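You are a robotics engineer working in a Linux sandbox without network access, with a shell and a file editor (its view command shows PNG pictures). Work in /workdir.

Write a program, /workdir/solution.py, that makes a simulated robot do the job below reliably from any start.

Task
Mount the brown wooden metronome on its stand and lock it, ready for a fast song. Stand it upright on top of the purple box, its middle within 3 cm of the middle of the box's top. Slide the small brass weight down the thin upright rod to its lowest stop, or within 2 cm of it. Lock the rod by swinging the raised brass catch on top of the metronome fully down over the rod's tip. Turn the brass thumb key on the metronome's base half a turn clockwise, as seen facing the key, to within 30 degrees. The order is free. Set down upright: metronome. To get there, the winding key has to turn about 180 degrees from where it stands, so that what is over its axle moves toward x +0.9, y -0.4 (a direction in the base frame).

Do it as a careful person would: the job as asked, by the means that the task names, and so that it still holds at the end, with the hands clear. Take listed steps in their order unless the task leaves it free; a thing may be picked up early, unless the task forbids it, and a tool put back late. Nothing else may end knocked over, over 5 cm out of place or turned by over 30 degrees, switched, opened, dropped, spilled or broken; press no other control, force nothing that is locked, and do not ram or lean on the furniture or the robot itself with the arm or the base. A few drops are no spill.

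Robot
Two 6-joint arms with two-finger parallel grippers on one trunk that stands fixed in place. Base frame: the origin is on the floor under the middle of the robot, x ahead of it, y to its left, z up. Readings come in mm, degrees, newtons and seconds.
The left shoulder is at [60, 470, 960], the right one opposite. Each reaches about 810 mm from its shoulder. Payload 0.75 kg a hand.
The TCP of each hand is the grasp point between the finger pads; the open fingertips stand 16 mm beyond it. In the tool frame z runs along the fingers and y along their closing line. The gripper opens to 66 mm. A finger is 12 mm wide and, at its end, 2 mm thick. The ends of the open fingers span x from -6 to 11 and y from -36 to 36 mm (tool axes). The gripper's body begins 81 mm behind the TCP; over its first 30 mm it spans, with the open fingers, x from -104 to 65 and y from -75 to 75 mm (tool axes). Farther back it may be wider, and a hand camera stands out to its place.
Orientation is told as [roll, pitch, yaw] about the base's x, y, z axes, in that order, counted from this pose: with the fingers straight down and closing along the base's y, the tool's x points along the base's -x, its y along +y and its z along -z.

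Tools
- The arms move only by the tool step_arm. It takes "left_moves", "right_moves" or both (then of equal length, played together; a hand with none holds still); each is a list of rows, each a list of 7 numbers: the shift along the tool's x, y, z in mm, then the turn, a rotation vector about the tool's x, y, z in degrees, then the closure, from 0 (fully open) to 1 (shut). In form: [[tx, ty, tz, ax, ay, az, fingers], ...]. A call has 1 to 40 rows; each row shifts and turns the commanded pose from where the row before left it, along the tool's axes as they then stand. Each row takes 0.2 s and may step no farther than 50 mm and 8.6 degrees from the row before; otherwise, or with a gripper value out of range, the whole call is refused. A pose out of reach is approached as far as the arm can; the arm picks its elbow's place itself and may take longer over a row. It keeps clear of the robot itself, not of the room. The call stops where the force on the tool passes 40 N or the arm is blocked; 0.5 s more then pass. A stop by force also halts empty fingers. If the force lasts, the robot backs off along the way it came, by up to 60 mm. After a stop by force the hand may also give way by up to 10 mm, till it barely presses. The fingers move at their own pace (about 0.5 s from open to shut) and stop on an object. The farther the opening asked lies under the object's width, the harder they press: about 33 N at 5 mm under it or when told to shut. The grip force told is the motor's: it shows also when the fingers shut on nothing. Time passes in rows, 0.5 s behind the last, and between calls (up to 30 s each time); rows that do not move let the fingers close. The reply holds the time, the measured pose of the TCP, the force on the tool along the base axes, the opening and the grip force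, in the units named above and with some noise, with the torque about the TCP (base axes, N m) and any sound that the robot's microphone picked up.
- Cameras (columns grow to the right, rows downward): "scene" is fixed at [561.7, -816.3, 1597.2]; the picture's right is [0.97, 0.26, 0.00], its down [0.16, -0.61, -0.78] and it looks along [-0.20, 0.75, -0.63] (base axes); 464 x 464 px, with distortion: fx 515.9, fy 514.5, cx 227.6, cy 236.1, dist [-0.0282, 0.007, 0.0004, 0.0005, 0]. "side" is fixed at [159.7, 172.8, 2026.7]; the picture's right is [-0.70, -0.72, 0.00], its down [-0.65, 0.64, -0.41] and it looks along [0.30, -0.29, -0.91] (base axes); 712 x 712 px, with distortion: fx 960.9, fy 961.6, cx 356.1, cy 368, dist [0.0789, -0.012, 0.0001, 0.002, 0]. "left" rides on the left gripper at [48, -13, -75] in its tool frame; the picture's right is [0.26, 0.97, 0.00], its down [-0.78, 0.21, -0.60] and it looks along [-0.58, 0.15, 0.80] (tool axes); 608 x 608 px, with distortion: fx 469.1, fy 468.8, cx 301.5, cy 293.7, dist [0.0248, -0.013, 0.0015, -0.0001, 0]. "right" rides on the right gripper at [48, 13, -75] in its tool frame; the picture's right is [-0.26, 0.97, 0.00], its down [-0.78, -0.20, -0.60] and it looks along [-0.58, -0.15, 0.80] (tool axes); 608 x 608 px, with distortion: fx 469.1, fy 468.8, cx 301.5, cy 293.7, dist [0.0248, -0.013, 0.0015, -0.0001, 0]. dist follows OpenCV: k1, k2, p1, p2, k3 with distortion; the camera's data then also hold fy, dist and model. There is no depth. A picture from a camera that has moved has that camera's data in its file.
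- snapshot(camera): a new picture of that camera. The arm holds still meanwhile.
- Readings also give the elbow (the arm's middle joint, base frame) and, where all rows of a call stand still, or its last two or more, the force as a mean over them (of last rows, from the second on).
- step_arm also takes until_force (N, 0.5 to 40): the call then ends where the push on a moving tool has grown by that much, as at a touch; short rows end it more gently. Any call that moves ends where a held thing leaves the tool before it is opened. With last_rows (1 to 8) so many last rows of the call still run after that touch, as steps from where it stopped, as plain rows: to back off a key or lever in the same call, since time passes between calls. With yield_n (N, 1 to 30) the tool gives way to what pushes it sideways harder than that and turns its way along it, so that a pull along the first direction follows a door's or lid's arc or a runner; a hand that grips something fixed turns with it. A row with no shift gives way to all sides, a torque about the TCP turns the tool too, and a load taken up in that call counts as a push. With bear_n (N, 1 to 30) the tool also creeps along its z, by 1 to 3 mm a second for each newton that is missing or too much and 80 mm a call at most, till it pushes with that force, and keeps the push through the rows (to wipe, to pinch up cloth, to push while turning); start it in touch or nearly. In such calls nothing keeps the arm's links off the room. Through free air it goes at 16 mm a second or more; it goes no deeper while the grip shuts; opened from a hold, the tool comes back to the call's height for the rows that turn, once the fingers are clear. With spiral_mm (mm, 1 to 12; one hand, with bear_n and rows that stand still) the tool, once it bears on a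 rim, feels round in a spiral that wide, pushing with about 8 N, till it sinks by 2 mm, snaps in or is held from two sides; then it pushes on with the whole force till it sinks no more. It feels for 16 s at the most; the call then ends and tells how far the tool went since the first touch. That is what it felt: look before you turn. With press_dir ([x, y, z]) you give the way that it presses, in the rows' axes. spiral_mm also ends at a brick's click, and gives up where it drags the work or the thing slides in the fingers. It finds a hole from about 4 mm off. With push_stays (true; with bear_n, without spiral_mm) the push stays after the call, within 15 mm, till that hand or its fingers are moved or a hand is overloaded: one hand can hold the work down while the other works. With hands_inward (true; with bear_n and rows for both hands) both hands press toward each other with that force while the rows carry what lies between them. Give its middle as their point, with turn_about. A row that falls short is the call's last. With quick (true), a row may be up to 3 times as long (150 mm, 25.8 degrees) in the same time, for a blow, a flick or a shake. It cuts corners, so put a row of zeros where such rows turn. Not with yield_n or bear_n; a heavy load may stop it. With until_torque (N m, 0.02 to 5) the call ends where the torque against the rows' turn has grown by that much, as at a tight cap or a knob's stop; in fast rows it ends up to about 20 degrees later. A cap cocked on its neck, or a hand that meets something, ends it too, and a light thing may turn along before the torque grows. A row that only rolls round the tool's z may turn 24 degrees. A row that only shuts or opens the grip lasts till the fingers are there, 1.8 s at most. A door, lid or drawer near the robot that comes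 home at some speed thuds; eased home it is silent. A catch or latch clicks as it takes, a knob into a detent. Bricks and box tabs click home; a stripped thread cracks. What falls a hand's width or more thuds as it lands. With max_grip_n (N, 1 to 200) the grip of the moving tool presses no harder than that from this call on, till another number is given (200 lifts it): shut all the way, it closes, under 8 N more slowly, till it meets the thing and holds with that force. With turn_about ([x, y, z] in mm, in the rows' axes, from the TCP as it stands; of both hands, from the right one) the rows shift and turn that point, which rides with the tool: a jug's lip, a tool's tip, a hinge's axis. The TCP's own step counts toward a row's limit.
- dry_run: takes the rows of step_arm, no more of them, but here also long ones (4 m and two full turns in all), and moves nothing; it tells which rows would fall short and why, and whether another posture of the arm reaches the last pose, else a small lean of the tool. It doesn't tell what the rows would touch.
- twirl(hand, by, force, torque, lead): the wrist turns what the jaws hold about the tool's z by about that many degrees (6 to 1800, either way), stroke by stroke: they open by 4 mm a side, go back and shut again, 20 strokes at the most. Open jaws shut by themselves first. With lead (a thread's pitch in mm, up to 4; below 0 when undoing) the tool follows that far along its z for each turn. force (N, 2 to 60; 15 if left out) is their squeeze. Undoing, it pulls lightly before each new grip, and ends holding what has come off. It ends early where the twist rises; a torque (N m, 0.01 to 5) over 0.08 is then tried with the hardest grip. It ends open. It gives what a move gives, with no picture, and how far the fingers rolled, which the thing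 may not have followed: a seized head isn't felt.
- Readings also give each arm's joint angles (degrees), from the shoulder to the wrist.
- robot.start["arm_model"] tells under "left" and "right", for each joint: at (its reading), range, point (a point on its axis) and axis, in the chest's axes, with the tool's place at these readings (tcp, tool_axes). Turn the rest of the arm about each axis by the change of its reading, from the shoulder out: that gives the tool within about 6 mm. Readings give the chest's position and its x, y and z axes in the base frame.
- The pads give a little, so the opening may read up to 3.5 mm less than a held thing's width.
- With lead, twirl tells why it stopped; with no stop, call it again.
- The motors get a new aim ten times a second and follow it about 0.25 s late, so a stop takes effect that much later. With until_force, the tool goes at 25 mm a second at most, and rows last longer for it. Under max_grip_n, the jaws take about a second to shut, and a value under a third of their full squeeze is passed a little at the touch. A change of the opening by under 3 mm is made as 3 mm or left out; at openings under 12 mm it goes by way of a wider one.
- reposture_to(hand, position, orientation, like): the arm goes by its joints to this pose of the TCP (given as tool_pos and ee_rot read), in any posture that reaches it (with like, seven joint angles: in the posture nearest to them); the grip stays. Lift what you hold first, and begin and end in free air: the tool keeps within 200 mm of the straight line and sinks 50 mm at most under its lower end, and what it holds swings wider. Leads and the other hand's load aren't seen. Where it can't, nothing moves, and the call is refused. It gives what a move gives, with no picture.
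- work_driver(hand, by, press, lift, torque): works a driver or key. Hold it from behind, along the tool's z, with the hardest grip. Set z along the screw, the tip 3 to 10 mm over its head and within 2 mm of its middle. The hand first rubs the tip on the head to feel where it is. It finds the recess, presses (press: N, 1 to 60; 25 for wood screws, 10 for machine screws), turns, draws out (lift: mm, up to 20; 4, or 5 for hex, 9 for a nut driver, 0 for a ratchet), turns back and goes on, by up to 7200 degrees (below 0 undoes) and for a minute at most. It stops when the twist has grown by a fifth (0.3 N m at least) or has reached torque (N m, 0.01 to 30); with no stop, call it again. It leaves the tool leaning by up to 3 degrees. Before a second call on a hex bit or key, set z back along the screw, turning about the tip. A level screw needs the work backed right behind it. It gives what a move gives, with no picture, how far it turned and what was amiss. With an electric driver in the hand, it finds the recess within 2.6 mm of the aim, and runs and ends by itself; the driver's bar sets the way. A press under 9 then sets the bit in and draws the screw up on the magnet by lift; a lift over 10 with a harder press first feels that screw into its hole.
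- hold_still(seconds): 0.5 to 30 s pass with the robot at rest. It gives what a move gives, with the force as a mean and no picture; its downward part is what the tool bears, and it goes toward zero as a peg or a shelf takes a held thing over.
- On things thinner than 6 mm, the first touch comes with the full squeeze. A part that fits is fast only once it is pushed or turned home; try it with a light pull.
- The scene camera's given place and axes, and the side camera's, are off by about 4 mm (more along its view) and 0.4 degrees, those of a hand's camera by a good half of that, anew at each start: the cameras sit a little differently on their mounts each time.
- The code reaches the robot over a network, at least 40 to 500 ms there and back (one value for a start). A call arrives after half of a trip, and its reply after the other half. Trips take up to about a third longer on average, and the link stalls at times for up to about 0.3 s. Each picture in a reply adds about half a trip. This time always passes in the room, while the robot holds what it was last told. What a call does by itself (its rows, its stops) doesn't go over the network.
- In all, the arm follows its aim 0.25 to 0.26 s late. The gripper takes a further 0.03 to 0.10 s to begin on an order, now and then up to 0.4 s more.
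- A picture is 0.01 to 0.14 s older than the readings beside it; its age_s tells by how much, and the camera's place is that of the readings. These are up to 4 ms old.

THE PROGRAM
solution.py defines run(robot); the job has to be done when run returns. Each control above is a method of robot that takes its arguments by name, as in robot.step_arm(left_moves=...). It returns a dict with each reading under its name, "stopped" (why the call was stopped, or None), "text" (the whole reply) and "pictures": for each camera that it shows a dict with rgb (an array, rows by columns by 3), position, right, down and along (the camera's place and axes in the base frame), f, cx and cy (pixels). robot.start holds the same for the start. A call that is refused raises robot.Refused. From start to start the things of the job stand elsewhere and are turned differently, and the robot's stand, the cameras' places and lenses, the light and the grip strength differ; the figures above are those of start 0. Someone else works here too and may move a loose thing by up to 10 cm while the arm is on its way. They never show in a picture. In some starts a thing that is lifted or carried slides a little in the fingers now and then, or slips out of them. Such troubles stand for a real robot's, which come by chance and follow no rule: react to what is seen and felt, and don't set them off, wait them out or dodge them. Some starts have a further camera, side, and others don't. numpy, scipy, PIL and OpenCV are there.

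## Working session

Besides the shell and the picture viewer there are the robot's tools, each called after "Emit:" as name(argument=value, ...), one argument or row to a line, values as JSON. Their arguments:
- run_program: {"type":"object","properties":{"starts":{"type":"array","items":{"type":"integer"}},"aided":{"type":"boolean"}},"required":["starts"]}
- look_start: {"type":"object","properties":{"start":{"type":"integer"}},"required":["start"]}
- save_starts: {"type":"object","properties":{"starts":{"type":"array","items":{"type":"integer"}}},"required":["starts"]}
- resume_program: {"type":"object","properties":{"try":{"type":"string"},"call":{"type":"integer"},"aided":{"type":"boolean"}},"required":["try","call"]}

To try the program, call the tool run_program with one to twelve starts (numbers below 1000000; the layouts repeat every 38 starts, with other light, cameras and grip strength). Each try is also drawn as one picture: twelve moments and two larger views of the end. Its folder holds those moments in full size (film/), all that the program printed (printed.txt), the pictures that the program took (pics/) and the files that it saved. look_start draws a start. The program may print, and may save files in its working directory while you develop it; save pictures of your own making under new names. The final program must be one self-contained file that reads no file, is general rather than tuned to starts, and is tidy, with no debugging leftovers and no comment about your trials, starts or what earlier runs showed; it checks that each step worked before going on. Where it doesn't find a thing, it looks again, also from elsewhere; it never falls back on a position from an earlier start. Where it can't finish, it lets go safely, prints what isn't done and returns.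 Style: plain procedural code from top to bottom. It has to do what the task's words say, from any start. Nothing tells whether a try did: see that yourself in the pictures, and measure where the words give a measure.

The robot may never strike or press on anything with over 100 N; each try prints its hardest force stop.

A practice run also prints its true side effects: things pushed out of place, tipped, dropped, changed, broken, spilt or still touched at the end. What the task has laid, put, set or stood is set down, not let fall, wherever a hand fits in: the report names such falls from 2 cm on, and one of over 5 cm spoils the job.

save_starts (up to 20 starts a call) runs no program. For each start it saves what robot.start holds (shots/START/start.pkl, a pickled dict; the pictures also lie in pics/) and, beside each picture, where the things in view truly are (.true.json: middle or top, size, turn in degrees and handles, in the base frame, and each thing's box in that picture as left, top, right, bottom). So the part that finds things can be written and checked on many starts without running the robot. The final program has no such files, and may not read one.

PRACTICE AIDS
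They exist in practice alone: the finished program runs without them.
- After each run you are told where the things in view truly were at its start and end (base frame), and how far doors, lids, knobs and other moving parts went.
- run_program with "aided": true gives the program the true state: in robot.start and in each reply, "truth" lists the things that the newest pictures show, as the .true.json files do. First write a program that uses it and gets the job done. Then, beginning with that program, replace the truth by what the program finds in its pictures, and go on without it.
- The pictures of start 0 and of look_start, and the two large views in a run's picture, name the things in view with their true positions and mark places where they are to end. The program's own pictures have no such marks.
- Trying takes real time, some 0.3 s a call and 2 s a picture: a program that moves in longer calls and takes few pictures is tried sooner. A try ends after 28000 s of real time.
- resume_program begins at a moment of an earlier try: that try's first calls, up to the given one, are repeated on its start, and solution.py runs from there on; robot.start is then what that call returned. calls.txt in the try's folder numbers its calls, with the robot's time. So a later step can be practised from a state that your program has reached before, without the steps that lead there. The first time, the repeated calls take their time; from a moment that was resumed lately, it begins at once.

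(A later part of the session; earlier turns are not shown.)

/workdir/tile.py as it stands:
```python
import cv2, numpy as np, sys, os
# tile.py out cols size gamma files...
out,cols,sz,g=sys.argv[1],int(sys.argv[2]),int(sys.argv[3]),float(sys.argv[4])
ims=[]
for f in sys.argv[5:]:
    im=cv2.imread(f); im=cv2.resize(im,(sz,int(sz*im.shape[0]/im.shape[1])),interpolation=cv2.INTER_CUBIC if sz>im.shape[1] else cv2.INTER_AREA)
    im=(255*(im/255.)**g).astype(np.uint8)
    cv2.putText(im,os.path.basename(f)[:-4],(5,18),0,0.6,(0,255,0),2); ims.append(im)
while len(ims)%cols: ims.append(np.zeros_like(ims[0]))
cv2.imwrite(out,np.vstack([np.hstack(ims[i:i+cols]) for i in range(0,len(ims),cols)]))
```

```bash
cd /workdir; cat src/d_plan.py src/e_steps.py
```

```text
# ---------------------------------------------------------------- the hand's ways, in the metronome's frame
# Each way begins with a far and a near place from which the hand's camera looks.

def fingertip(y, z, pitch, side=1):
    """Tool pose with the lowest corner of the fingertips at y, z; side -1 comes from behind."""
    return shift(0, y, z) @ aimed(90 * side, pitch) @ shift(-8, 0, -16)


def grasp_way(pitch, side):
    face = -15 if side > 0 else 40
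    stops = (face - 125 * side, 100 + 1.8 * pitch), (face - 50 * side, 145 + pitch), (face - 15 * side, 182), (8, 180)
    return [fingertip(y, z, pitch, side) for y, z in stops]


def side_grasp_way(pitch, side):
    """Takes the tower by its front and back, beside the rod."""
    stops = (-160, 100 + 1.8 * pitch), (-85, 140 + pitch), (-40, 177), (-2, 177)
    return [shift(0, 12.6, 0) @ turn("z", 90 * side) @ fingertip(y, z, pitch) for y, z in stops]


def weight_way(pitch):
    stops = (-140, 95 + 1.8 * pitch), (-70, 135 + pitch), (-40, 174), (-28.5, 172), (-28.5, WEIGHT_LOWEST)
    return [fingertip(y, z, pitch) for y, z in stops]


def catch_way(pitch):
    stops = (-140, 105 + 1.8 * pitch), (-75, 160 + pitch), (-60, 274), (4, 274), (4, 252), (-8, 250), (-17, 243), \
        (-24, 232), (-26.5, 224), (-26.5, 219)
    return [fingertip(y, z, pitch) for y, z in stops]


def key_pose(y, angle):
    """Level tool on the key's axle, its fingers lying flat on a key that stands at this angle."""
    return shift(KEY_AXLE[0], y, KEY_AXLE[2]) @ aimed(90, 0, angle - 90)


def key_way(start, end):
    return [key_pose(y, start) for y in (-185, -140, -71)] + [key_pose(-71, a) for a in np.linspace(start, end, 7)[1:]] \
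        + [key_pose(-140, end)]


def carry_way(start, goal, box):
    """The poses of the carried metronome: low over the table, and just clear of the box where that is near."""
    length, swing = level_distance(start, goal), wrap(yaw_of(goal) - yaw_of(start))
    shares = np.linspace(0, 1, 2 + int(max(length / 40, abs(swing) / 15)))
    poses = [standing(*(start[:3, 3] + s * (goal[:3, 3] - start[:3, 3])), yaw_of(start) + s * swing) for s in shares]
    for pose in poses:
        pose[2, 3] = TABLE_Z + 20 + BOX_SIZE[2] * np.clip((260 - level_distance(pose, box)) / 80, 0, 1)
    return poses


# ---------------------------------------------------------------- planning

def obstacles_for(hand, metronome, box, touching=False):
    """What an arm has to keep clear of: the box, the other arm, the room's sides, the table's far part."""
    far = max(metronome[0, 3], box[0, 3]) + 140
    blocks = [(box, (-48, -75, 0), (48, 75, 65)), (shift(0, 470 * MIRROR[hand], 0), (-60, -80, 900), (400, 80, 1500)),
              (np.eye(4), (-999, 660, 0), (2000, 999, 2000)), (np.eye(4), (-999, -999, 0), (2000, -660, 2000)),
              (np.eye(4), (far, -999, 0), (2000, 999, TABLE_Z + 130))]
    if not touching:
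        blocks += [(metronome, (-55, -75, 0), (55, 45, 60)), (metronome, (-45, -45, 60), (45, 40, 262))]
    return [(pose, np.array(low), np.array(high)) for pose, low, high in blocks]


def ease(hand, poses, obstacles=None):
    """How easily an arm follows these poses (up to 1; under 0 it can't), and its posture at the first."""
    best = -1, None
    for first in postures(hand, poses[0]):
        path = joint_path(hand, poses, first)
        if path is None:
            continue
        path = np.array(path)
        span = 2 * 303 * np.cos(np.radians(path[:, 2] - ELBOW_BEND) / 2)
        margins = [1, (np.minimum(path - JOINT_LIMITS[:, 0], JOINT_LIMITS[:, 1] - path).min() - 5) / 15,
                   (597 - span.max()) / 25, (span.min() - 170) / 60, (abs(path[:, 4]).min() - 8) / 12]
        if min(margins) > 0 and obstacles:
            margins.append((min(clearance(hand, q, obstacles) for q in path) - 2) / 10)
        score = min(margins) - abs(path[:, 3]).max() / 2000
        best = max(best, (score, path[0]), key=lambda b: b[0])
    return best


def cost_of(score):
    return 1 + 1.5 * (1 - score) ** 2 if score > 0 else math.inf


def offers(kind, ways, metronome, box):
    """The steps of one kind that an arm can do on the metronome in this pose, the easiest first."""
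    found = []
    for hand in HANDS:
        obstacles = obstacles_for(hand, metronome, box, True)
        if kind == "key":
            obstacles = obstacles[1:]
        for number, way in enumerate(ways):
            score, joints = ease(hand, [metronome @ pose for pose in way], obstacles)
            if score > 0:
                found.append({"kind": kind, "hand": hand, "way": way, "grip": (hand, number), "joints": joints,
                              "score": score})
    return sorted(found, key=lambda step: -step["score"])


def footprints_clash(metronome, box):
    rim = np.concatenate([np.linspace(a, b, 8) for a, b in (((-55, -75, 0), (55, -75, 0)), ((55, -75, 0), (55, 45, 0)),
                                                            ((55, 45, 0), (-55, 45, 0)), ((-55, 45, 0), (-55, -75, 0)))])
    return (abs(carried(inv(box) @ metronome, rim)[:, :2]) < np.array(BOX_SIZE[:2]) / 2 + 12).all(1).any()


def plan(metronome, box, mounted, todo, key_turn):
    """The cheapest list of steps that does what is left; the metronome may be turned on the table on the way."""
    ways = {"weight": [weight_way(pitch) for pitch in (40, 50, 30, 20)],
            "catch": [catch_way(pitch) for pitch in (40, 30, 20)],
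            "key": [key_way(*key_turn)],
            "carry": [grasp_way(pitch, side) for pitch in (30, 20, 40, 10, 50) for side in (1, -1)]
            + [side_grasp_way(pitch, side) for pitch in (30, 20, 40, 10, 50) for side in (1, -1)]}
    places = {("here", 0): metronome}
    for swing in range(0, 360, 15):
        turned = metronome @ turn("z", swing)
        places["box", swing] = standing(*box[:2, 3], TABLE_Z + BOX_SIZE[2], yaw_of(turned))
        if metronome[2, 3] < TABLE_Z + 30 and not footprints_clash(turned, box):
            places["here", swing] = turned
    known = {}

    def possible(kind, place):
        if (kind, place) not in known:
            known[kind, place] = offers(kind, ways[kind], places[place], box)
        return known[kind, place]

    def carrying(start, goal):
        if (start, goal) not in known:
            known[start, goal] = None
            way = carry_way(places[start], places[goal], box)
            arrivals = {step["grip"]: step["score"] for step in possible("carry", goal)}
            for step in possible("carry", start):
                score = min(step["score"], arrivals.get(step["grip"], 0))
                if score > (known[start, goal] or {"score": 0})["score"]:
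                    tool = [pose @ step["way"][-1] for pose in [places[start]] + way + [places[goal]]]
                    score = min(score, ease(step["hand"], tool)[0])
                    if score > (known[start, goal] or {"score": 0})["score"]:
                        known[start, goal] = dict(step, score=score, goal=places[goal], mounts=goal[0] == "box")
        return known[start, goal]

    queue, done = [(0, 0, ("here", 0), mounted, tuple(todo), [])], set()
    while queue:
        cost, _, place, on_box, left, steps = heapq.heappop(queue)
        if on_box and not left:
            return steps
        if (place, on_box, left) in done:
            continue
        done.add((place, on_box, left))
        moves = [(step, place, on_box, tuple(k for k in left if k != kind), 0.3 * on_box)
                 for kind in left if (on_box if kind == "key" else kind == left[0]) for step in possible(kind, place)[:1]]
        moves += [(carrying(place, goal), goal, goal[0] == "box", left, 1 + abs(wrap(goal[1] - place[1])) / 500)
                  for goal in places if goal != place and (goal[0] == "box" or place[0] == "here")]
        for step, goal, on, rest, extra in moves:
            if step:
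                heapq.heappush(queue, (cost + cost_of(step["score"]) + extra, id(step) + len(done) / 1e4, goal, on, rest, steps + [step]))
    return None


# ---------------------------------------------------------------- steps

def new_job(robot):
    job = {"robot": robot, "mean": np.zeros(len(FIRST_SPREAD)), "spread": FIRST_SPREAD.copy(), "arms": {},
           "parts": {"weight": 153.0, "catch": 80.0, "key": 0.0}, "mounted": False}
    for hand in HANDS:
        picture = robot.start["pictures"][hand]
        arm = {"robot": robot, "hand": hand, "aim": shift(300, -470 * MIRROR[hand], 1160) @ FINGERS_DOWN,
               "closure": 0.0, "side": np.zeros(6), "trail": np.zeros((2, 6)), "offsets": job["mean"][SLOTS[hand]],
               "told mount": inv(read_pose(hand, robot.start)) @ camera_pose(picture)}
        take_reading(arm, robot.start)
        arm["home"], arm["camera"] = arm["read"].copy(), fit_mount(picture, arm["told mount"])
        job["arms"][hand] = arm
    return job


def surroundings(job, hand):
    return obstacles_for(hand, place_of(job, "metronome"), place_of(job, "box"))


def park(job, hand):
    arm = job["arms"][hand]
    return abs(joints_of(arm) - arm["home"]).max() < 8 or travel(arm, arm["home"], surroundings(job, hand))


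def look(job, arm):
    view = hand_view(arm)
    return sight(job, arm, view, "metronome", shape(metronome_parts(**job["parts"])))


def approach(job, step):
    arm = job["arms"][step["hand"]]
    for hand in HANDS:
        if hand != step["hand"]:
            park(job, hand)
    if not travel(arm, step["joints"], surroundings(job, step["hand"])):
        return None
    met = look(job, arm)
    if met is None or not glide(arm, [met @ step["way"][0], met @ step["way"][1]], 15):
        return None
    return look(job, arm)


def lower_weight(job, step):
    arm, way = job["arms"][step["hand"]], step["way"]
    met = approach(job, step)
    if met is None:
        return False
    set_gap(arm, 12)
    settle(arm, met @ way[2])
    glide(arm, [met @ pose for pose in way[3:]], 6, learn=False)
    glide(arm, [met @ shift(0, 0, 12) @ way[-1], met @ shift(0, -50, 25) @ way[-1], met @ way[0]], 10, learn=False)
    set_gap(arm, 66)
    job["parts"]["weight"] = WEIGHT_LOWEST
    doubt(job, "metronome", 2, 1)
    return look(job, arm) is not None


def close_catch(job, step):
    arm, way = job["arms"][step["hand"]], step["way"]
    met = approach(job, step)
    if met is None:
        return False
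    set_gap(arm, 5)
    glide(arm, [met @ way[2]])
    settle(arm, met @ way[3])
    for pose in way[4:]:
        glide(arm, [met @ pose], 4, learn=False)
    glide(arm, [met @ shift(0, 0, 22) @ way[-1], met @ shift(0, -50, 22) @ way[-1], met @ way[1]], 10, learn=False)
    set_gap(arm, 66)
    job["parts"]["catch"] = 0.0
    doubt(job, "metronome", 2, 1)
    met = look(job, arm)
    return met is not None and glide(arm, [met @ way[0]], 15)


def carry(job, step):
    arm, way = job["arms"][step["hand"]], step["way"]
    met = approach(job, step)
    if met is None:
        return False
    settle(arm, met @ way[2])
    glide(arm, [met @ way[3]], 8)
    hand_view(arm)
    set_gap(arm, 0)
    held = inv(met) @ pose_of(arm)
    goal = step["goal"]
    stops = [pose @ held for pose in carry_way(met, goal, place_of(job, "box"))]
    glide(arm, stops[:1], 8, learn=False)
    hand_view(arm)
    glide(arm, stops[1:], 16, 5, learn=False)
    hand_view(arm)
    glide(arm, [shift(0, 0, -4) @ goal @ held], 4, learn=False)
    set_gap(arm, 66)
    believe(job, "metronome", goal, 6, 3)
    job["mounted"] = step["mounts"]
    glide(arm, [goal @ pose for pose in way[2::-1]], 12, learn=False)
    return look(job, arm) is not None


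def turn_key(job, step):
    arm, way = job["arms"][step["hand"]], step["way"]
    met = approach(job, step)
    if met is None:
        return False
    set_gap(arm, 22)
    settle(arm, met @ key_pose(-100, 0))
    glide(arm, [met @ key_pose(-71, 0)], 6)
    hand_view(arm)
    set_gap(arm, 0)
    for part in range(4):
        start = joints_of(arm)
        follow(arm, [start + np.eye(6)[5] * MIRROR[step["hand"]] * a for a in np.linspace(0, 45, 8)[1:]], False)
    hand_view(arm)
    set_gap(arm, 22)
    glide(arm, [met @ key_pose(-150, 180)], 8, learn=False)
    set_gap(arm, 66)
    job["parts"]["key"] = 180.0
    doubt(job, "metronome", 4, 3)
    return look(job, arm) is not None
```

```bash
cd /workdir; cat dev/u.py dev/dbg.py dev/e4.py dev/t13.py dev/t8.py
```

```text
import sys, pickle, json, glob, time, os
for f in sorted(glob.glob('/workdir/src/[a-e]_*.py')): exec(compile(open(f).read(),f,'exec'))
def load_pic(png):
    d=json.load(open(png[:-4]+'.json')); d={k:(np.array(v) if isinstance(v,list) else v) for k,v in d.items()}
    d['rgb']=cv2.imread(png)[:,:,::-1].copy(); return d
def truth(s):
    T={}
    for f in sorted(glob.glob(f'/workdir/shots/{s}/pics/*.true.json')):
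        for t in json.load(open(f))['things']: T[t['name']]=t
    return T
def true_pose(t): return standing(t['centre'][0],t['centre'][1],t['foot_top_z'][0],t['yaw'])
def overlay(view,pose,model,im=None,col=(0,255,0),g=.6):
    if im is None: im=np.ascontiguousarray((255*(np.clip(view['rgb'],0,255)[:,:,::-1]/255.)**g).astype(np.uint8))
    for a,b in (pixels(view,pose,edge_pieces(view,pose,model,6))*16).round().astype(int): cv2.line(im,tuple(map(int,a)),tuple(map(int,b)),col,1,cv2.LINE_AA,4)
    return im
def sheet(ims,cols,out='/workdir/pics/t.png',sz=None):
    if sz: ims=[cv2.resize(i,(sz,sz),interpolation=cv2.INTER_AREA) for i in ims]
    ims=list(ims)
    while len(ims)%cols: ims.append(np.zeros_like(ims[0]))
    cv2.imwrite(out,np.vstack([np.hstack(ims[i:i+cols]) for i in range(0,len(ims),cols)]))


# ---- development helpers
import pickle, time as _time
LOG = open("log.txt", "w")
np.set_printoptions(suppress=True, linewidth=200)
def log(*a):
    print(*a, file=LOG, flush=True)
LAST = {}
def spy(robot):
    step, snap = robot.step_arm, robot.snapshot
    def note(r):
        for t in r.get("truth") or []:
            LAST[t["name"]] = t
    def step_arm(**k):
        r = step(**k); note(r); LAST["n"] = LAST.get("n", 0) + 1
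        h = "left" if "left_moves" in k else "right"
        extra = r["text"][r["text"].find("sound"):][:60].replace("\n", " ") if "sound" in r["text"] else ""
        log(f"  #{LAST['n']} t={r['time']} {h[0]} {len(k[h + '_moves'])}r f={np.round(r[h + '_ft_force']).astype(int)} gap={r[h + '_finger_gap']} q={np.delete(np.round(r[h + '_joint angles']).astype(int), 2)}", state(), r["stopped"] or "", extra)
        return r
    def snapshot(**k):
        r = snap(**k); note(r); LAST["n"] = LAST.get("n", 0) + 1
        log(f"  #{LAST['n']} snap {k['camera']}")
        return r
    note(robot.start)
    robot.step_arm, robot.snapshot = step_arm, snapshot
def state():
    m = LAST.get("metronome")
    if not m: return ""
    return f"| M {np.array(m['centre'], int)} yaw {m['yaw']} tilt {m['tilt']} " + " ".join(f"{n[0]}={LAST[k]['now']}" for n, k in (("w", "metronome weight"), ("c", "metronome catch"), ("k", "winding key"), ("p", "metronome pendulum")) if k in LAST)
def tru(name):
    t = LAST[name]
    return standing(t["centre"][0], t["centre"][1], t["foot_top_z"][0], t["yaw"])
def save_overlay(view, pose, model):
    im = np.ascontiguousarray((255 * (np.clip(view["rgb"], 0, 255)[:, :, ::-1] / 255.) ** .6).astype(np.uint8))
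    if pose is not None:
        for a, b in (pixels(view, pose, edge_pieces(view, pose, model, 6)) * 16).round().astype(int):
            cv2.line(im, tuple(map(int, a)), tuple(map(int, b)), (0, 255, 0), 1, cv2.LINE_AA, 4)
    cv2.imwrite(f"fit_{LAST.get('n', 0):03d}.jpg", im)
SIGHTS = []
_sight = sight
def sight(job, arm, view, name, model):
    before = inv(pose_of(arm)) @ place_of(job, name)
    rec = dict(n=LAST.get("n"), hand=arm["hand"], name=name, gap=arm["gap"], parts=dict(job["parts"]), read=arm["read"].copy(), mean=job["mean"].copy(), spread=job["spread"].copy(), mount=arm["camera"]["mount"], truth=dict(LAST))
    pose = _sight(job, arm, view, name, model)
    rec.update(pose=pose, eye=view["eye"]); SIGHTS.append(rec); pickle.dump(SIGHTS, open("sights.pkl", "wb"))
    save_overlay(view, pose if pose is not None else place_of(job, name), model)
    if pose is None:
        log("sight", name, "FAILED")
    else:
        o = shift(0, 0, 130 if name == "metronome" else 65)
        share = refine(view, pose, model, spreads(.1, .1, .1, .01, .01, .01), (3,))
        log(f"sight {name} {share['share']:.2f}/{share['length']:.0f} change", step_between(before @ o, inv(pose_of(arm)) @ pose @ o).round(1), "off", arm["offsets"].round(1), "at", job["mean"][SLOTS[name]].round(0))
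    return pose
def describe(st):
    w = st["way"][-1]; p = round(math.degrees(math.asin(-w[2, 2])))
    return f"{st['kind']}:{st['hand'][0]}{'S' if abs(w[1,2])<.1 else 'B' if w[1,2]<0 else ''}{p}" + (f"->{'box' if st['mounts'] else 'tab'}{st['goal'][:2,3].round()}{yaw_of(st['goal']):.0f}" if "goal" in st else "") + f"({st['score']:.1f})"
def run(robot):
    spy(robot)
    job = new_job(robot)
    believe_cameras(job, "metronome", tru("metronome")); believe_cameras(job, "box", tru("pedal box"))
    todo = ["weight", "catch", "key"]
    for _ in range(7):
        steps = plan(place_of(job, "metronome"), place_of(job, "box"), job["mounted"], todo, (0, 180))
        if not steps:
            break
        log("PLAN", " ".join(map(describe, steps)))
        step = steps[0]
        if not {"weight": lower_weight, "catch": close_catch, "carry": carry, "key": turn_key}[step["kind"]](job, step):
            log("FAILED"); break
        if step["kind"] in todo:
            todo.remove(step["kind"])
    for hand in HANDS:
        park(job, hand)
exec(open('u.py').read())
for s in range(int(sys.argv[1]),38,2):
    T=truth(s); met=true_pose(T['metronome']); box=true_pose(T['pedal box']); t=time.time()
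    P=plan(met,box,False,['weight','catch','key'],(0,180))
    def d(st):
        w=st['way'][-1]; p=round(math.degrees(math.asin(-w[2,2]))); 
        return f"{st['kind']}:{st['hand'][0]}{'S' if abs(w[1,2])<.1 else 'B' if w[1,2]<0 else ''}{p}"+(f"->{'box' if st['mounts'] else 'tab'}{yaw_of(st['goal']):.0f}" if 'goal' in st else '')+f"({st['score']:.1f})"
    print(f"{s:2d} {yaw_of(met):5.0f}",' '.join(map(d,P)) if P else None,round(time.time()-t,1),flush=True)
exec(open('u.py').read())
M=shape(metronome_parts(),['base','tower','scale','key','catch']); B=shape(box_parts())
for s in range(int(sys.argv[1]),38,2):
    T=truth(s); out=f'{s:2d} '
    for cams in (['scene'],['side']):
        V=[]
        for c in cams: p=load_pic(f'../shots/{s}/pics/000_{c}.png'); V.append(prepared(p,camera_pose(p)))
        t=time.time(); b=search_table(V,B,purple,880,[(x,y) for x in(420,660) for y in(-60,160,380)],range(0,180,15),150); t1=time.time()-t
        m=search_table(V,M,wooden,880,[(x,y) for x in(330,550) for y in(-220,0,220)],range(0,360,15),150); t2=time.time()-t-t1
        for f,n,per in((m,'metronome',360),(b,'pedal box',180)):
            d=step_between(true_pose(T[n]),f['pose']); e=norm(d[:2]); a=wrap(d[5],per)
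            out+=f"| {f['score']:.2f} {e:4.0f} {a:4.0f}{'  ' if e<20 and abs(a)<8 else '!!'}"
    print(out,round(t1,1),round(t2,1),flush=True)
```

```bash
cd /workdir; nproc; python - <<'E'
import json
d=json.load(open('shots/0/pics/000_scene.true.json'))
for t in d['things']: print(json.dumps(t)[:420])
E
ls runs; ls runs/006_start26 runs/006_start26/pics | head -80; cat dev/t12.py
```

```text
2
{"name": "metronome", "centre": [545.0, -210.0, 993.0], "size": [110.0, 90.0, 225.0], "yaw": -22.0, "tilt": 0, "foot_top_z": [880.0, 1105.0], "box": [263, 230, 347, 373]}
{"name": "pedal box", "centre": [467.0, 118.0, 912.0], "size": [95.0, 150.0, 65.0], "yaw": 158.0, "tilt": 0, "foot_top_z": [880.0, 945.0], "box": [253, 180, 326, 250]}
{"name": "metronome weight", "centre": [534.0, -236.0, 1033.0], "handles": [[534.0, -238.0, 1033.0]], "moves": "slides", "axis": [0.0, 0.0, 1.0], "now": 45.0, "shut_open": [0.0, 90.0], "box": [297, 283, 310, 297]}
{"name": "metronome catch", "centre": [539.0, -225.0, 1119.0], "handles": [[539.0, -224.0, 1132.0]], "moves": "turns", "axis": [-0.93, 0.38, 0.0], "pivot": [541.0, -219.0, 1103.0], "now": 80.0, "shut_open": [0.0, 80.0], "box": [304, 231, 320, 252]}
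{"name": "winding key", "centre": [545.0, -277.0, 910.0], "handles": [[544.0, -280.0, 910.0]], "moves": "turns", "axis": [0.38, 0.93, 0.0], "pivot": [551.0, -261.0, 910.0], "now": -0.0, "shut_open": [0.0, 360.0], "box": [289, 354, 307, 370]}
{"name": "metronome pendulum", "centre": [535.0, -235.0, 1018.0], "moves": "turns", "axis": [0.38, 0.93, 0.0], "pivot": [535.0, -235.0, 935.0], "now": 0.0, "shut_open": [-28.0, 28.0], "box": [297, 258, 309, 329]}
003_start0
004_start13
004_start20
004_start26
004_start4
005_start4
006_start15
006_start26
006_start4
006_start7
runs/006_start26:
calls.txt
film
film.png
fit_002.jpg
fit_004.jpg
fit_011.jpg
fit_013.jpg
fit_015.jpg
fit_027.jpg
fit_030.jpg
fit_032.jpg
fit_044.jpg
fit_046.jpg
fit_048.jpg
fit_062.jpg
log.txt
pics
printed.txt
sights.pkl
solution.py

runs/006_start26/pics:
000_left.json
000_left.png
000_right.json
000_right.png
000_scene.json
000_scene.png
000_side.json
000_side.png
003_right.json
003_right.png
005_right.json
005_right.png
015_right.json
015_right.png
017_right.json
017_right.png
020_right.json
020_right.png
036_right.json
036_right.png
040_right.json
040_right.png
042_right.json
042_right.png
046_right.json
046_right.png
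050_right.json
050_right.png
052_right.json
052_right.png
058_right.json
058_right.png
060_right.json
060_right.png
063_right.json
063_right.png
068_right.json
068_right.png
075_right.json
075_right.png
080_right.json
080_right.png
# replay the filter over the random views of runs/004: prediction error before each update
exec(open('u.py').read())
D=pickle.load(open('poses.pkl','rb')); M=shape(metronome_parts())
for s in [4,13,20,26]:
    st=pickle.load(open(f'../shots/{s}/start.pkl','rb')); met=true_pose(truth(s)['metronome'])
    job={'mean':np.zeros(22),'spread':FIRST_SPREAD.copy()}
    believe_cameras(job,'metronome',met@standing(6,-7,0,1.5))
    for h in ('right','left'):
        arm={'hand':h,'offsets':job['mean'][SLOTS[h]]}; take_reading(arm,st)
        arm['told mount']=inv(read_pose(h,st))@camera_pose(st['pictures'][h]); arm['camera']=fit_mount(st['pictures'][h],arm['told mount'])
        for d in D:
            if d['s']!=s or d['h']!=h: continue
            class R: snapshot=staticmethod(lambda camera:{'pictures':{camera:load_pic(d['f'])}})
            arm['robot']=R; arm['read']=d['q']; v=hand_view(arm); before=inv(pose_of(arm))@place_of(job,'metronome'); t=time.time()
            p=sight(job,arm,v,'metronome',M)
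            if p is None: print('FAIL'); continue
            o=shift(0,0,130)
            print(s,h,'pred err',step_between(before@o,inv(pose_of(arm))@p@o).round(1),'off',arm['offsets'].round(1),'met',step_between(met,place_of(job,'metronome'))[[0,1,2,5]].round(1),round(time.time()-t,1))
```

View /workdir/start0/pics/000_scene.png

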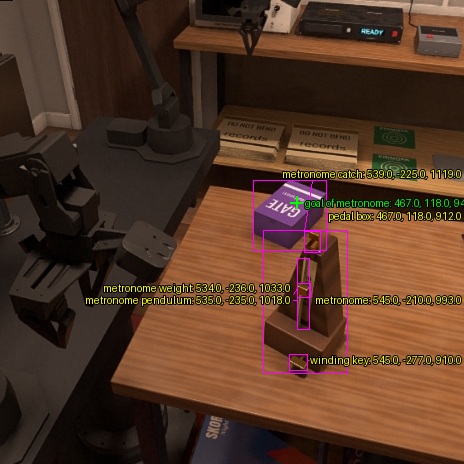

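```bash
cd /workdir; cut -c1-200 runs/006_start26/log.txt | grep -E "PLAN|sight|snap" ; python tile.py pics/t.png 4 480 0.6 runs/006_start26/pics/{003,005,015,017,020,036,040,042,052,058,060,063}_right.png
```

```text
PLAN weight:r50(1.0) catch:r40(1.0) carry:r10->box[482.  84.]-9(0.8) key:r0(1.0)
  #2 snap right
sight metronome 0.85/2817 change [ 3.9  5.3 -1.3  0.1 -0.2 -0.1] off [-0.2 -0.3  0.   0.   0.6  0. ] at [473. -80. 880.  -9.]
  #4 snap right
sight metronome 0.83/2891 change [-0.7 -0.8  2.8 -0.  -0.1 -0. ] off [-0.3  0.1 -0.1  0.4  0.7 -0.7] at [473. -80. 880.  -9.]
  #11 snap right
sight metronome 0.78/2632 change [-0.  -1.5  0.8  0.   0.2  0. ] off [-0.3  0.1 -0.   0.4  0.7 -0.7] at [473. -81. 880.  -8.]
PLAN catch:r40(1.0) carry:r10->box[483.  86.]-23(0.9) key:r0(1.0)
  #13 snap right
sight metronome 0.83/2415 change [ 1.7 -0.3  1.   0.2 -0.3 -3.1] off [-0.2 -0.   0.1  0.2  0.5 -0.4] at [474. -81. 880. -12.]
  #15 snap right
sight metronome 0.79/2287 change [-0.7 -0.1  0.4 -0.  -0.   0.2] off [-0.2 -0.   0.1  0.3  0.5 -0.5] at [474. -81. 880. -12.]
  #27 snap right
sight metronome 0.82/1975 change [-0.3 -0.9 -0.  -0.  -0.2 -0.1] off [-0.2  0.   0.1  0.3  0.5 -0.4] at [473. -82. 880. -12.]
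PLAN carry:r10->box[483.  86.]-12(1.0) key:r0(1.0)
  #30 snap right
sight metronome 0.86/2018 change [ 0.6 -1.5  2.3  0.4 -0.1 -0.2] off [-0.2  0.  -0.1 -0.   0.6 -0.1] at [473. -83. 880. -12.]
  #32 snap right
sight metronome 0.80/2161 change [-0.6 -0.6  0.6  0.1 -0.1 -0. ] off [-0.1  0.1 -0.1 -0.1  0.7 -0.1] at [473. -83. 880. -12.]
  #35 snap right
  #38 snap right
  #40 snap right
  #44 snap right
sight metronome 0.87/2109 change [ 1.8 -1.1 -1.3 -0.1  0.   0.6] off [-0.1  0.  -0.1 -0.1  0.7 -0. ] at [484.  86. 945. -11.]
PLAN key:r0(1.0)
  #46 snap right
sight metronome 0.85/1827 change [-0.4 -0.5  0.9  0.1  0.1  0.3] off [-0.1  0.1 -0.2 -0.1  0.7 -0. ] at [484.  85. 945. -11.]
  #48 snap right
sight metronome 0.84/1809 change [-0.4 -0.8 -0.1  0.1  0.1  0.1] off [-0.1 -0.  -0.1 -0.1  0.7 -0.1] at [483.  85. 945. -11.]
  #52 snap right
  #58 snap right
  #62 snap right
sight metronome 0.82/809 change [ 2.6  3.7 -1.6 -0.1  0.1  0.7] off [-0.1 -0.1  0.  -0.1  0.7 -0.1] at [486.  87. 945. -10.]
```

View /workdir/pics/t.png

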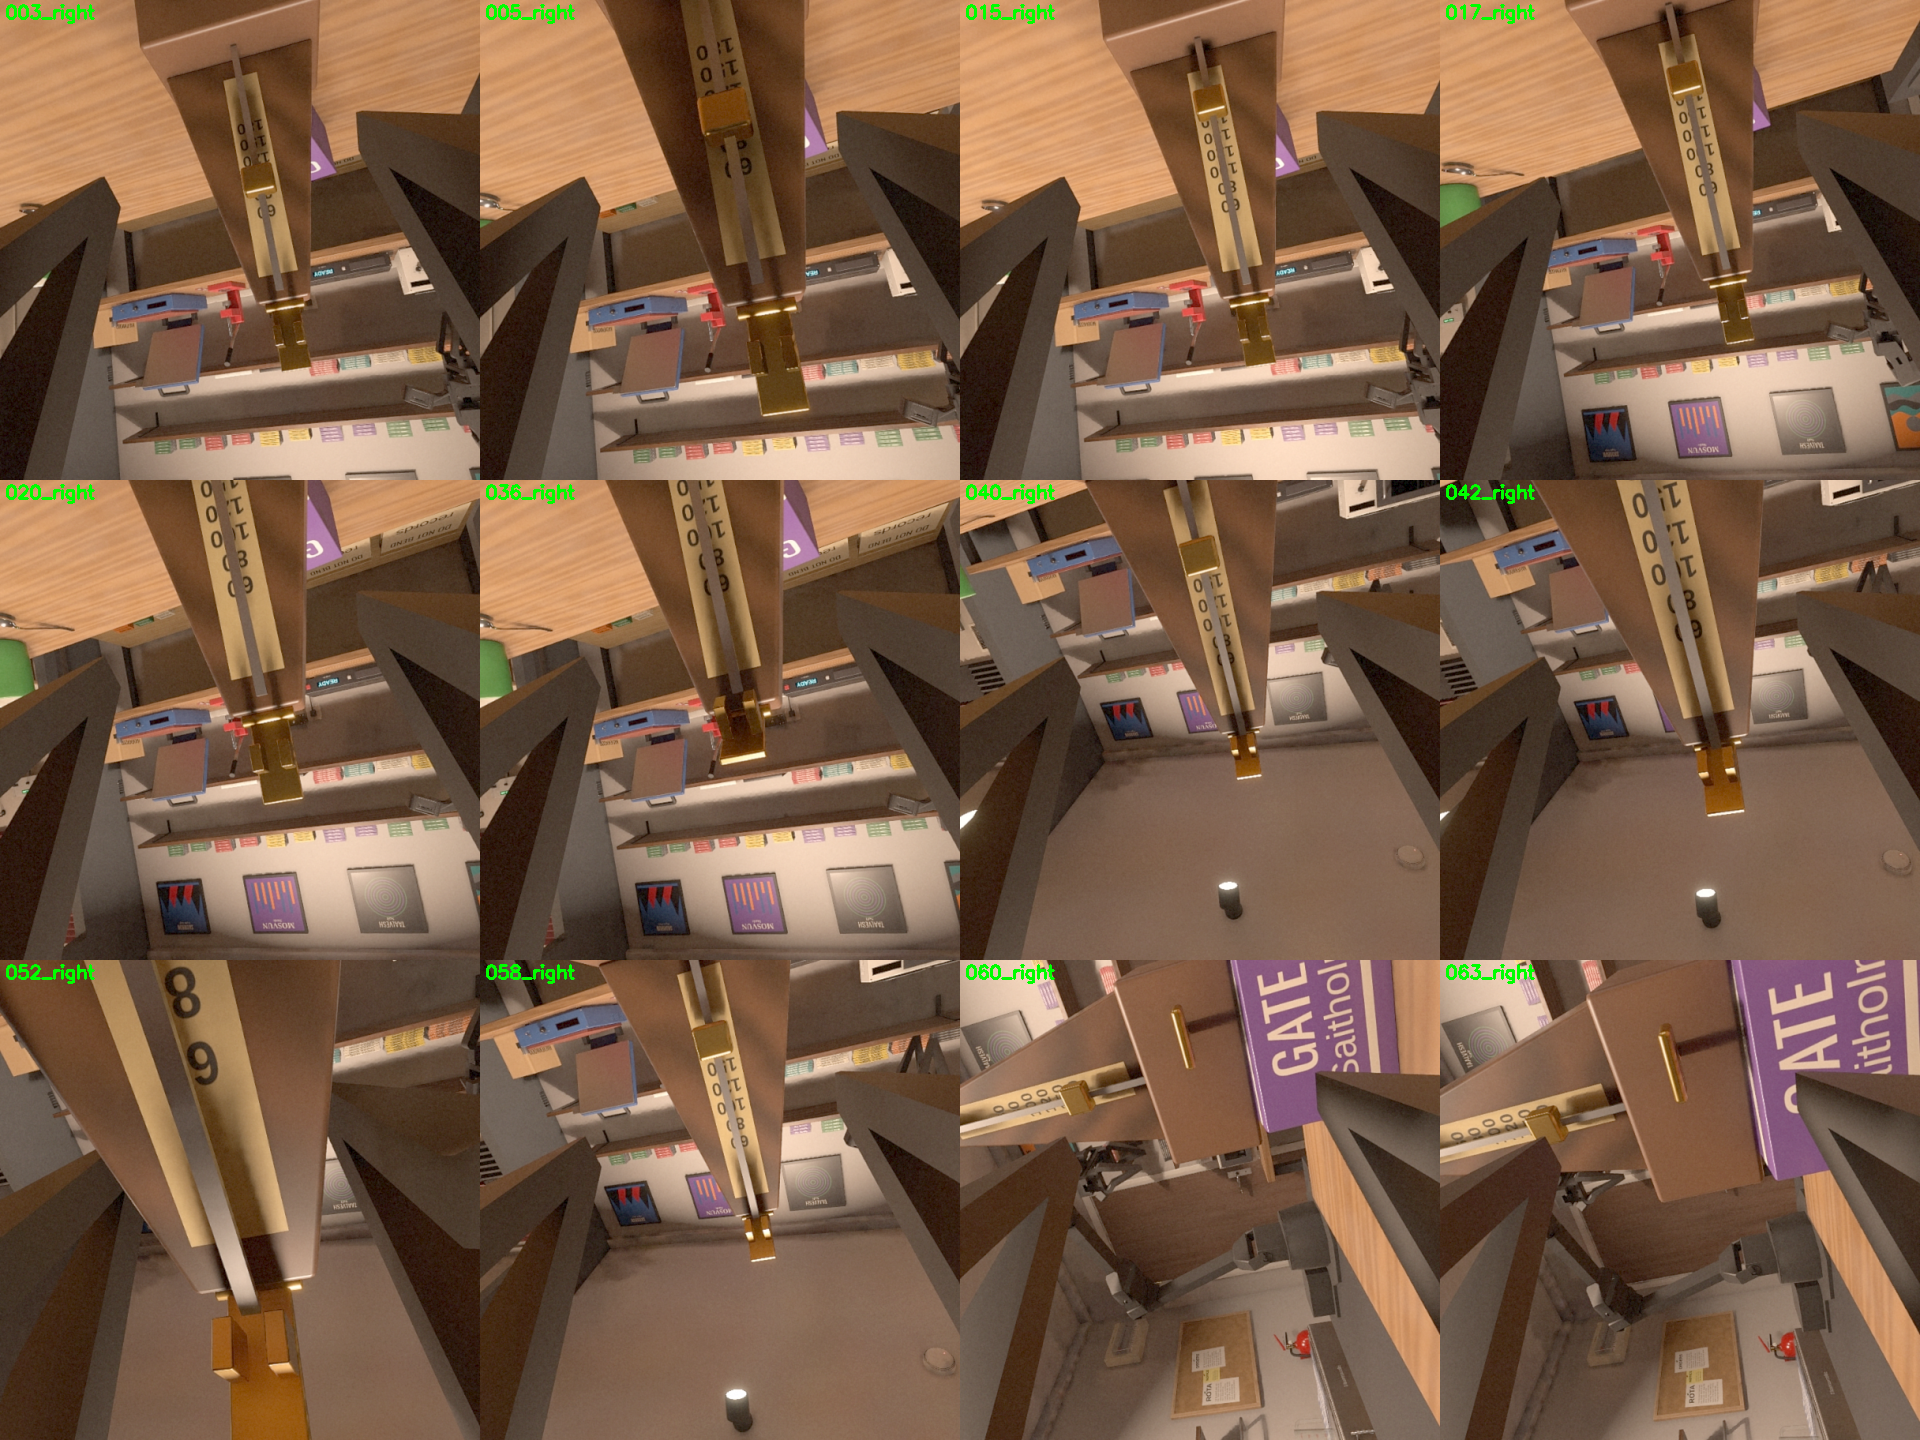

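```bash
cd /workdir; grep -n -B7 -A4 "left the tool" runs/006_start7/log.txt | cut -c1-230; echo; grep -n -B3 -A3 -i "force" runs/006_start*/log.txt | cut -c1-330 | head -30; cat runs/006_start7/printed.txt; head -c 1500 runs/006_start7/calls.txt
```

```text
68-  #53 t=97.2 l 2r f=[-6 13 -1] gap=66.1 q=[ 56  25  78  68  21 -63] | M [ 361 -154  993] yaw -165.0 tilt 0 w=-0.0 c=-0.0 k=0.0 p=-0.2  
69-  #54 t=98.2 l 2r f=[-4  4 -2] gap=66.1 q=[ 56  25  78  69  21 -64] | M [ 361 -154  993] yaw -165.0 tilt 0 w=-0.0 c=-0.0 k=0.0 p=-0.2  
70-  #55 t=100.0 l 6r f=[-12  18  -3] gap=66.1 q=[ 58  33  65  56  23 -51] | M [ 361 -154  993] yaw -165.0 tilt 0 w=-0.0 c=-0.0 k=0.0 p=-0.2  
71-  #56 snap left
72-  #57 t=101.5 l 2r f=[-5  8  0] gap=47.3 q=[ 58  33  64  56  23 -51] | M [ 361 -155  993] yaw -166.0 tilt 0 w=-0.0 c=-0.0 k=0.0 p=-0.3  
73-  #58 t=102.9 l 4r f=[ -3   3 -13] gap=47.2 q=[ 58  33  62  50  26 -44] | M [ 361 -160  999] yaw -166.0 tilt 5 w=-0.0 c=-0.0 k=0.0 p=-0.3  
74-  #59 snap left
75:  #60 t=106.0 l 26r f=[-7  6 -4] gap=0.0 q=[ 48  26  64  50  32 -43] | M [ 412 -118  993] yaw -167.0 tilt 0 w=-0.0 c=-0.0 k=0.0 p=0.4 stopped in row 9 (left hand): the held thing left the tool; the commanded pose is now the mea
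76-  #61 snap left
77-  #62 t=114.9 l 40r f=[-15  10  -5] gap=0.0 q=[ 32  24  67  61  37 -56] | M [ 412 -118  993] yaw -167.0 tilt 0 w=-0.0 c=-0.0 k=0.0 p=0.4  
78-  #63 t=117.9 l 12r f=[-21   8  -7] gap=0.0 q=[ 27  25  66  62  40 -58] | M [ 412 -118  993] yaw -167.0 tilt 0 w=-0.0 c=-0.0 k=0.0 p=0.4  
79-  #64 t=119.3 l 2r f=[-4  4  0] gap=65.5 q=[ 27  25  66  62  40 -58] | M [ 412 -118  993] yaw -167.0 tilt 0 w=-0.0 c=-0.0 k=0.0 p=0.4  

runs/006_start4/log.txt-48-  #37 t=77.2 l 2r f=[-7 14  0] gap=55.0 q=[ 68  35  57 -51  48  57] | M [ 398 -113  994] yaw -30.0 tilt 1 w=-0.0 c=-0.0 k=0.0 p=-0.3  
runs/006_start4/log.txt-49-  #38 t=78.7 l 4r f=[ -5  12 -11] gap=55.0 q=[ 68  35  53 -48  50  53] | M [ 398 -111 1009] yaw -31.0 tilt 1 w=-0.0 c=-0.0 k=0.0 p=-0.3  
runs/006_start4/log.txt-50-  #39 snap left
runs/006_start4/log.txt:51:  #40 t=80.6 l 24r f=[-3  8 -3] gap=54.8 q=[ 66  34  54 -44  50  49] | M [ 412  -95 1000] yaw -31.0 tilt 3 w=-0.0 c=-0.0 k=0.0 p=0.2 stopped in row 4 (left hand): the force on the tool passed its limit at 40 N (the readings are from after the stop); the commanded pose is now the measured one 
runs/006_start4/log.txt-52-  #41 snap left
runs/006_start4/log.txt-53-  #42 t=89.8 l 40r f=[ 15 -22  -1] gap=55.6 q=[ 49  24  69 -32  37  33] | M [ 511   18 1004] yaw -27.0 tilt 1 w=-0.0 c=20.3 k=0.0 p=0.3  
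runs/006_start4/log.txt-54-  #43 t=95.4 l 24r f=[  1  -4 -11] gap=55.6 q=[ 38  22  69 -16  34  14] | M [ 568   87 1025] yaw -27.0 tilt 2 w=0.0 c=20.4 k=0.0 p=0.3  
The left arm was stopped: stopped in row 9 (left hand): the held thing left the tool; the commanded pose is now the measured one
1 4.7 s step_arm
2 4.8 s snapshot
3 7.7 s step_arm
4 7.8 s snapshot
5 9.9 s step_arm
6 10.9 s step_arm
7 13.0 s step_arm
8 13.1 s snapshot
9 14.9 s step_arm
10 16.4 s step_arm
11 16.5 s snapshot
12 20.4 s step_arm
13 20.5 s snapshot
14 22.4 s step_arm
15 23.7 s step_arm
16 27.7 s step_arm
17 27.8 s snapshot
18 34.6 s step_arm
19 38.6 s step_arm
20 38.8 s snapshot
21 41.9 s step_arm
22 42.0 s snapshot
23 44.2 s step_arm
24 45.6 s step_arm
25 49.2 s step_arm
26 53.1 s step_arm
27 54.7 s step_arm
28 54.8 s snapshot
29 59.3 s step_arm
30 59.4 s snapshot
31 62.2 s step_arm
32 62.4 s snapshot
33 64.7 s step_arm
34 67.2 s step_arm
35 69.2 s step_arm
36 70.2 s step_arm
37 72.2 s step_arm
38 73.7 s step_arm
39 75.1 s step_arm
40 76.7 s step_arm
41 77.9 s step_arm
42 79.3 s step_arm
43 83.2 s step_arm
44 84.6 s step_arm
45 84.7 s snapshot
46 87.3 s step_arm
47 89.4 s step_arm
48 89.6 s snapshot
49 92.5 s step_arm
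50 92.6 s snapshot
51 95.2 s step_arm
52 96.2 s step_arm
53 97.2 s step_arm
54 98.2 s step_arm
55 100.0 s step_arm
56 100.2 s snapshot
57 101.5 s step_arm
58 102.9 s step_arm
59 103.0 s snapshot
60 106.0 s step_arm
61 106.1 s snapshot
62 114.9 s step_arm
63 117.9 s step_arm
64 119.3 s step_arm
65 123.1 s step_arm
66 123.2 s snapshot
67 128.8 s step_arm
```

```bash
cd /workdir; sed -n 40,75p runs/006_start4/log.txt | cut -c1-150; ls runs/006_start4/pics | grep png; ls runs/006_start4/film
```

```text
sight metronome 0.80/1830 change [15.9  8.3  3.1  3.7 -1.6 -0.8] off [ 0.9 -0.8  0.1  2.6 -0.5  1.5] at [ 400. -112.  880.  -31.]
  #31 t=69.6 l 9r f=[-6 15 -2] gap=66.0 q=[ 74  20  82 -61  45  74] | M [ 396 -116  993] yaw -30.0 tilt 0 w=-0.0 c=-0.0 k=0.0 p=-0.3  
  #32 snap left
sight metronome 0.83/1395 change [ 1.3 -4.3 -0.7  0.5 -0.   1. ] off [ 0.9 -0.9  0.1  2.8 -0.7  1.5] at [ 399. -116.  880.  -30.]
  #33 t=72.3 l 5r f=[-6 19 -5] gap=66.0 q=[ 71  28  68 -55  47  64] | M [ 396 -116  993] yaw -30.0 tilt 0 w=-0.0 c=-0.0 k=0.0 p=-0.3  
  #34 t=73.4 l 2r f=[-2  7  1] gap=66.0 q=[ 71  28  68 -55  47  65] | M [ 396 -116  993] yaw -30.0 tilt 0 w=-0.0 c=-0.0 k=0.0 p=-0.3  
  #35 t=75.4 l 6r f=[-9 22 -5] gap=66.0 q=[ 68  35  57 -51  48  58] | M [ 396 -116  993] yaw -30.0 tilt 0 w=-0.0 c=-0.0 k=0.0 p=-0.3  
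  #36 snap left
  #37 t=77.2 l 2r f=[-7 14  0] gap=55.0 q=[ 68  35  57 -51  48  57] | M [ 398 -113  994] yaw -30.0 tilt 1 w=-0.0 c=-0.0 k=0.0 p=-0.3  
  #38 t=78.7 l 4r f=[ -5  12 -11] gap=55.0 q=[ 68  35  53 -48  50  53] | M [ 398 -111 1009] yaw -31.0 tilt 1 w=-0.0 c=-0.0 k=0.0 p=-0.3  
  #39 snap left
  #40 t=80.6 l 24r f=[-3  8 -3] gap=54.8 q=[ 66  34  54 -44  50  49] | M [ 412  -95 1000] yaw -31.0 tilt 3 w=-0.0 c=-0.0 k=0.0 p=0.2 stopped in row 4 
  #41 snap left
  #42 t=89.8 l 40r f=[ 15 -22  -1] gap=55.6 q=[ 49  24  69 -32  37  33] | M [ 511   18 1004] yaw -27.0 tilt 1 w=-0.0 c=20.3 k=0.0 p=0.3  
  #43 t=95.4 l 24r f=[  1  -4 -11] gap=55.6 q=[ 38  22  69 -16  34  14] | M [ 568   87 1025] yaw -27.0 tilt 2 w=0.0 c=20.4 k=0.0 p=0.3  
  #44 t=96.8 l 2r f=[ 4 -3 -7] gap=65.8 q=[ 38  21  69 -16  33  13] | M [ 564   78 1000] yaw -18.0 tilt 6 w=-0.0 c=79.9 k=0.0 p=2.1  
  #45 t=100.7 l 16r f=[11 -9  4] gap=65.6 q=[ 42  -9 110 -33  24  32] | M [552  71 993] yaw -18.0 tilt 0 w=-0.0 c=79.3 k=0.0 p=0.6  
  #46 snap left
sight metronome 0.62/812 change [ 16.7 -28.5  -8.4  -0.2   1.1   3.6] off [ 0.2 -0.7 -0.4  3.5 -1.7  0.2] at [576.  50. 945. -27.]
PLAN key:r0(1.0)
  #47 t=105.6 l 15r f=[ 2 -1 -8] gap=65.6 q=[  1 -20  92  -3 110   1] | M [552  71 993] yaw -18.0 tilt 0 w=-0.0 c=79.3 k=0.0 p=0.6  
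  #48 t=111.4 r 25r f=[3 2 6] gap=65.9 q=[ 26  28 109 -50 -57 -62] | M [552  71 993] yaw -18.0 tilt 0 w=-0.0 c=79.3 k=0.0 p=0.6  
  #49 snap right
sight metronome FAILED
FAILED
  #50 t=118.0 r 25r f=[ 2  1 -8] gap=65.9 q=[  2 -19  91  -4 110  -2] | M [552  71 993] yaw -18.0 tilt 0 w=-0.0 c=79.3 k=0.0 p=0.6  
000_left.png
000_right.png
000_scene.png
000_side.png
003_right.png
005_right.png
014_right.png
016_right.png
019_right.png
034_right.png
041_left.png
043_left.png
048_left.png
052_left.png
054_left.png
062_left.png
066_right.png
00_0s.png
01_12s.png
02_17s.png
03_30s.png
04_41s.png
05_52s.png
06_60s.png
07_72s.png
08_90s.png
09_101s.png
10_111s.png
11_118s.png
```

```bash
cd /workdir; python tile.py pics/t.png 4 400 0.6 runs/006_start4/pics/{043,048,052,054}_left.png runs/006_start4/film/{07_72s,08_90s,09_101s,10_111s}.png
```

```text
(no output)
```

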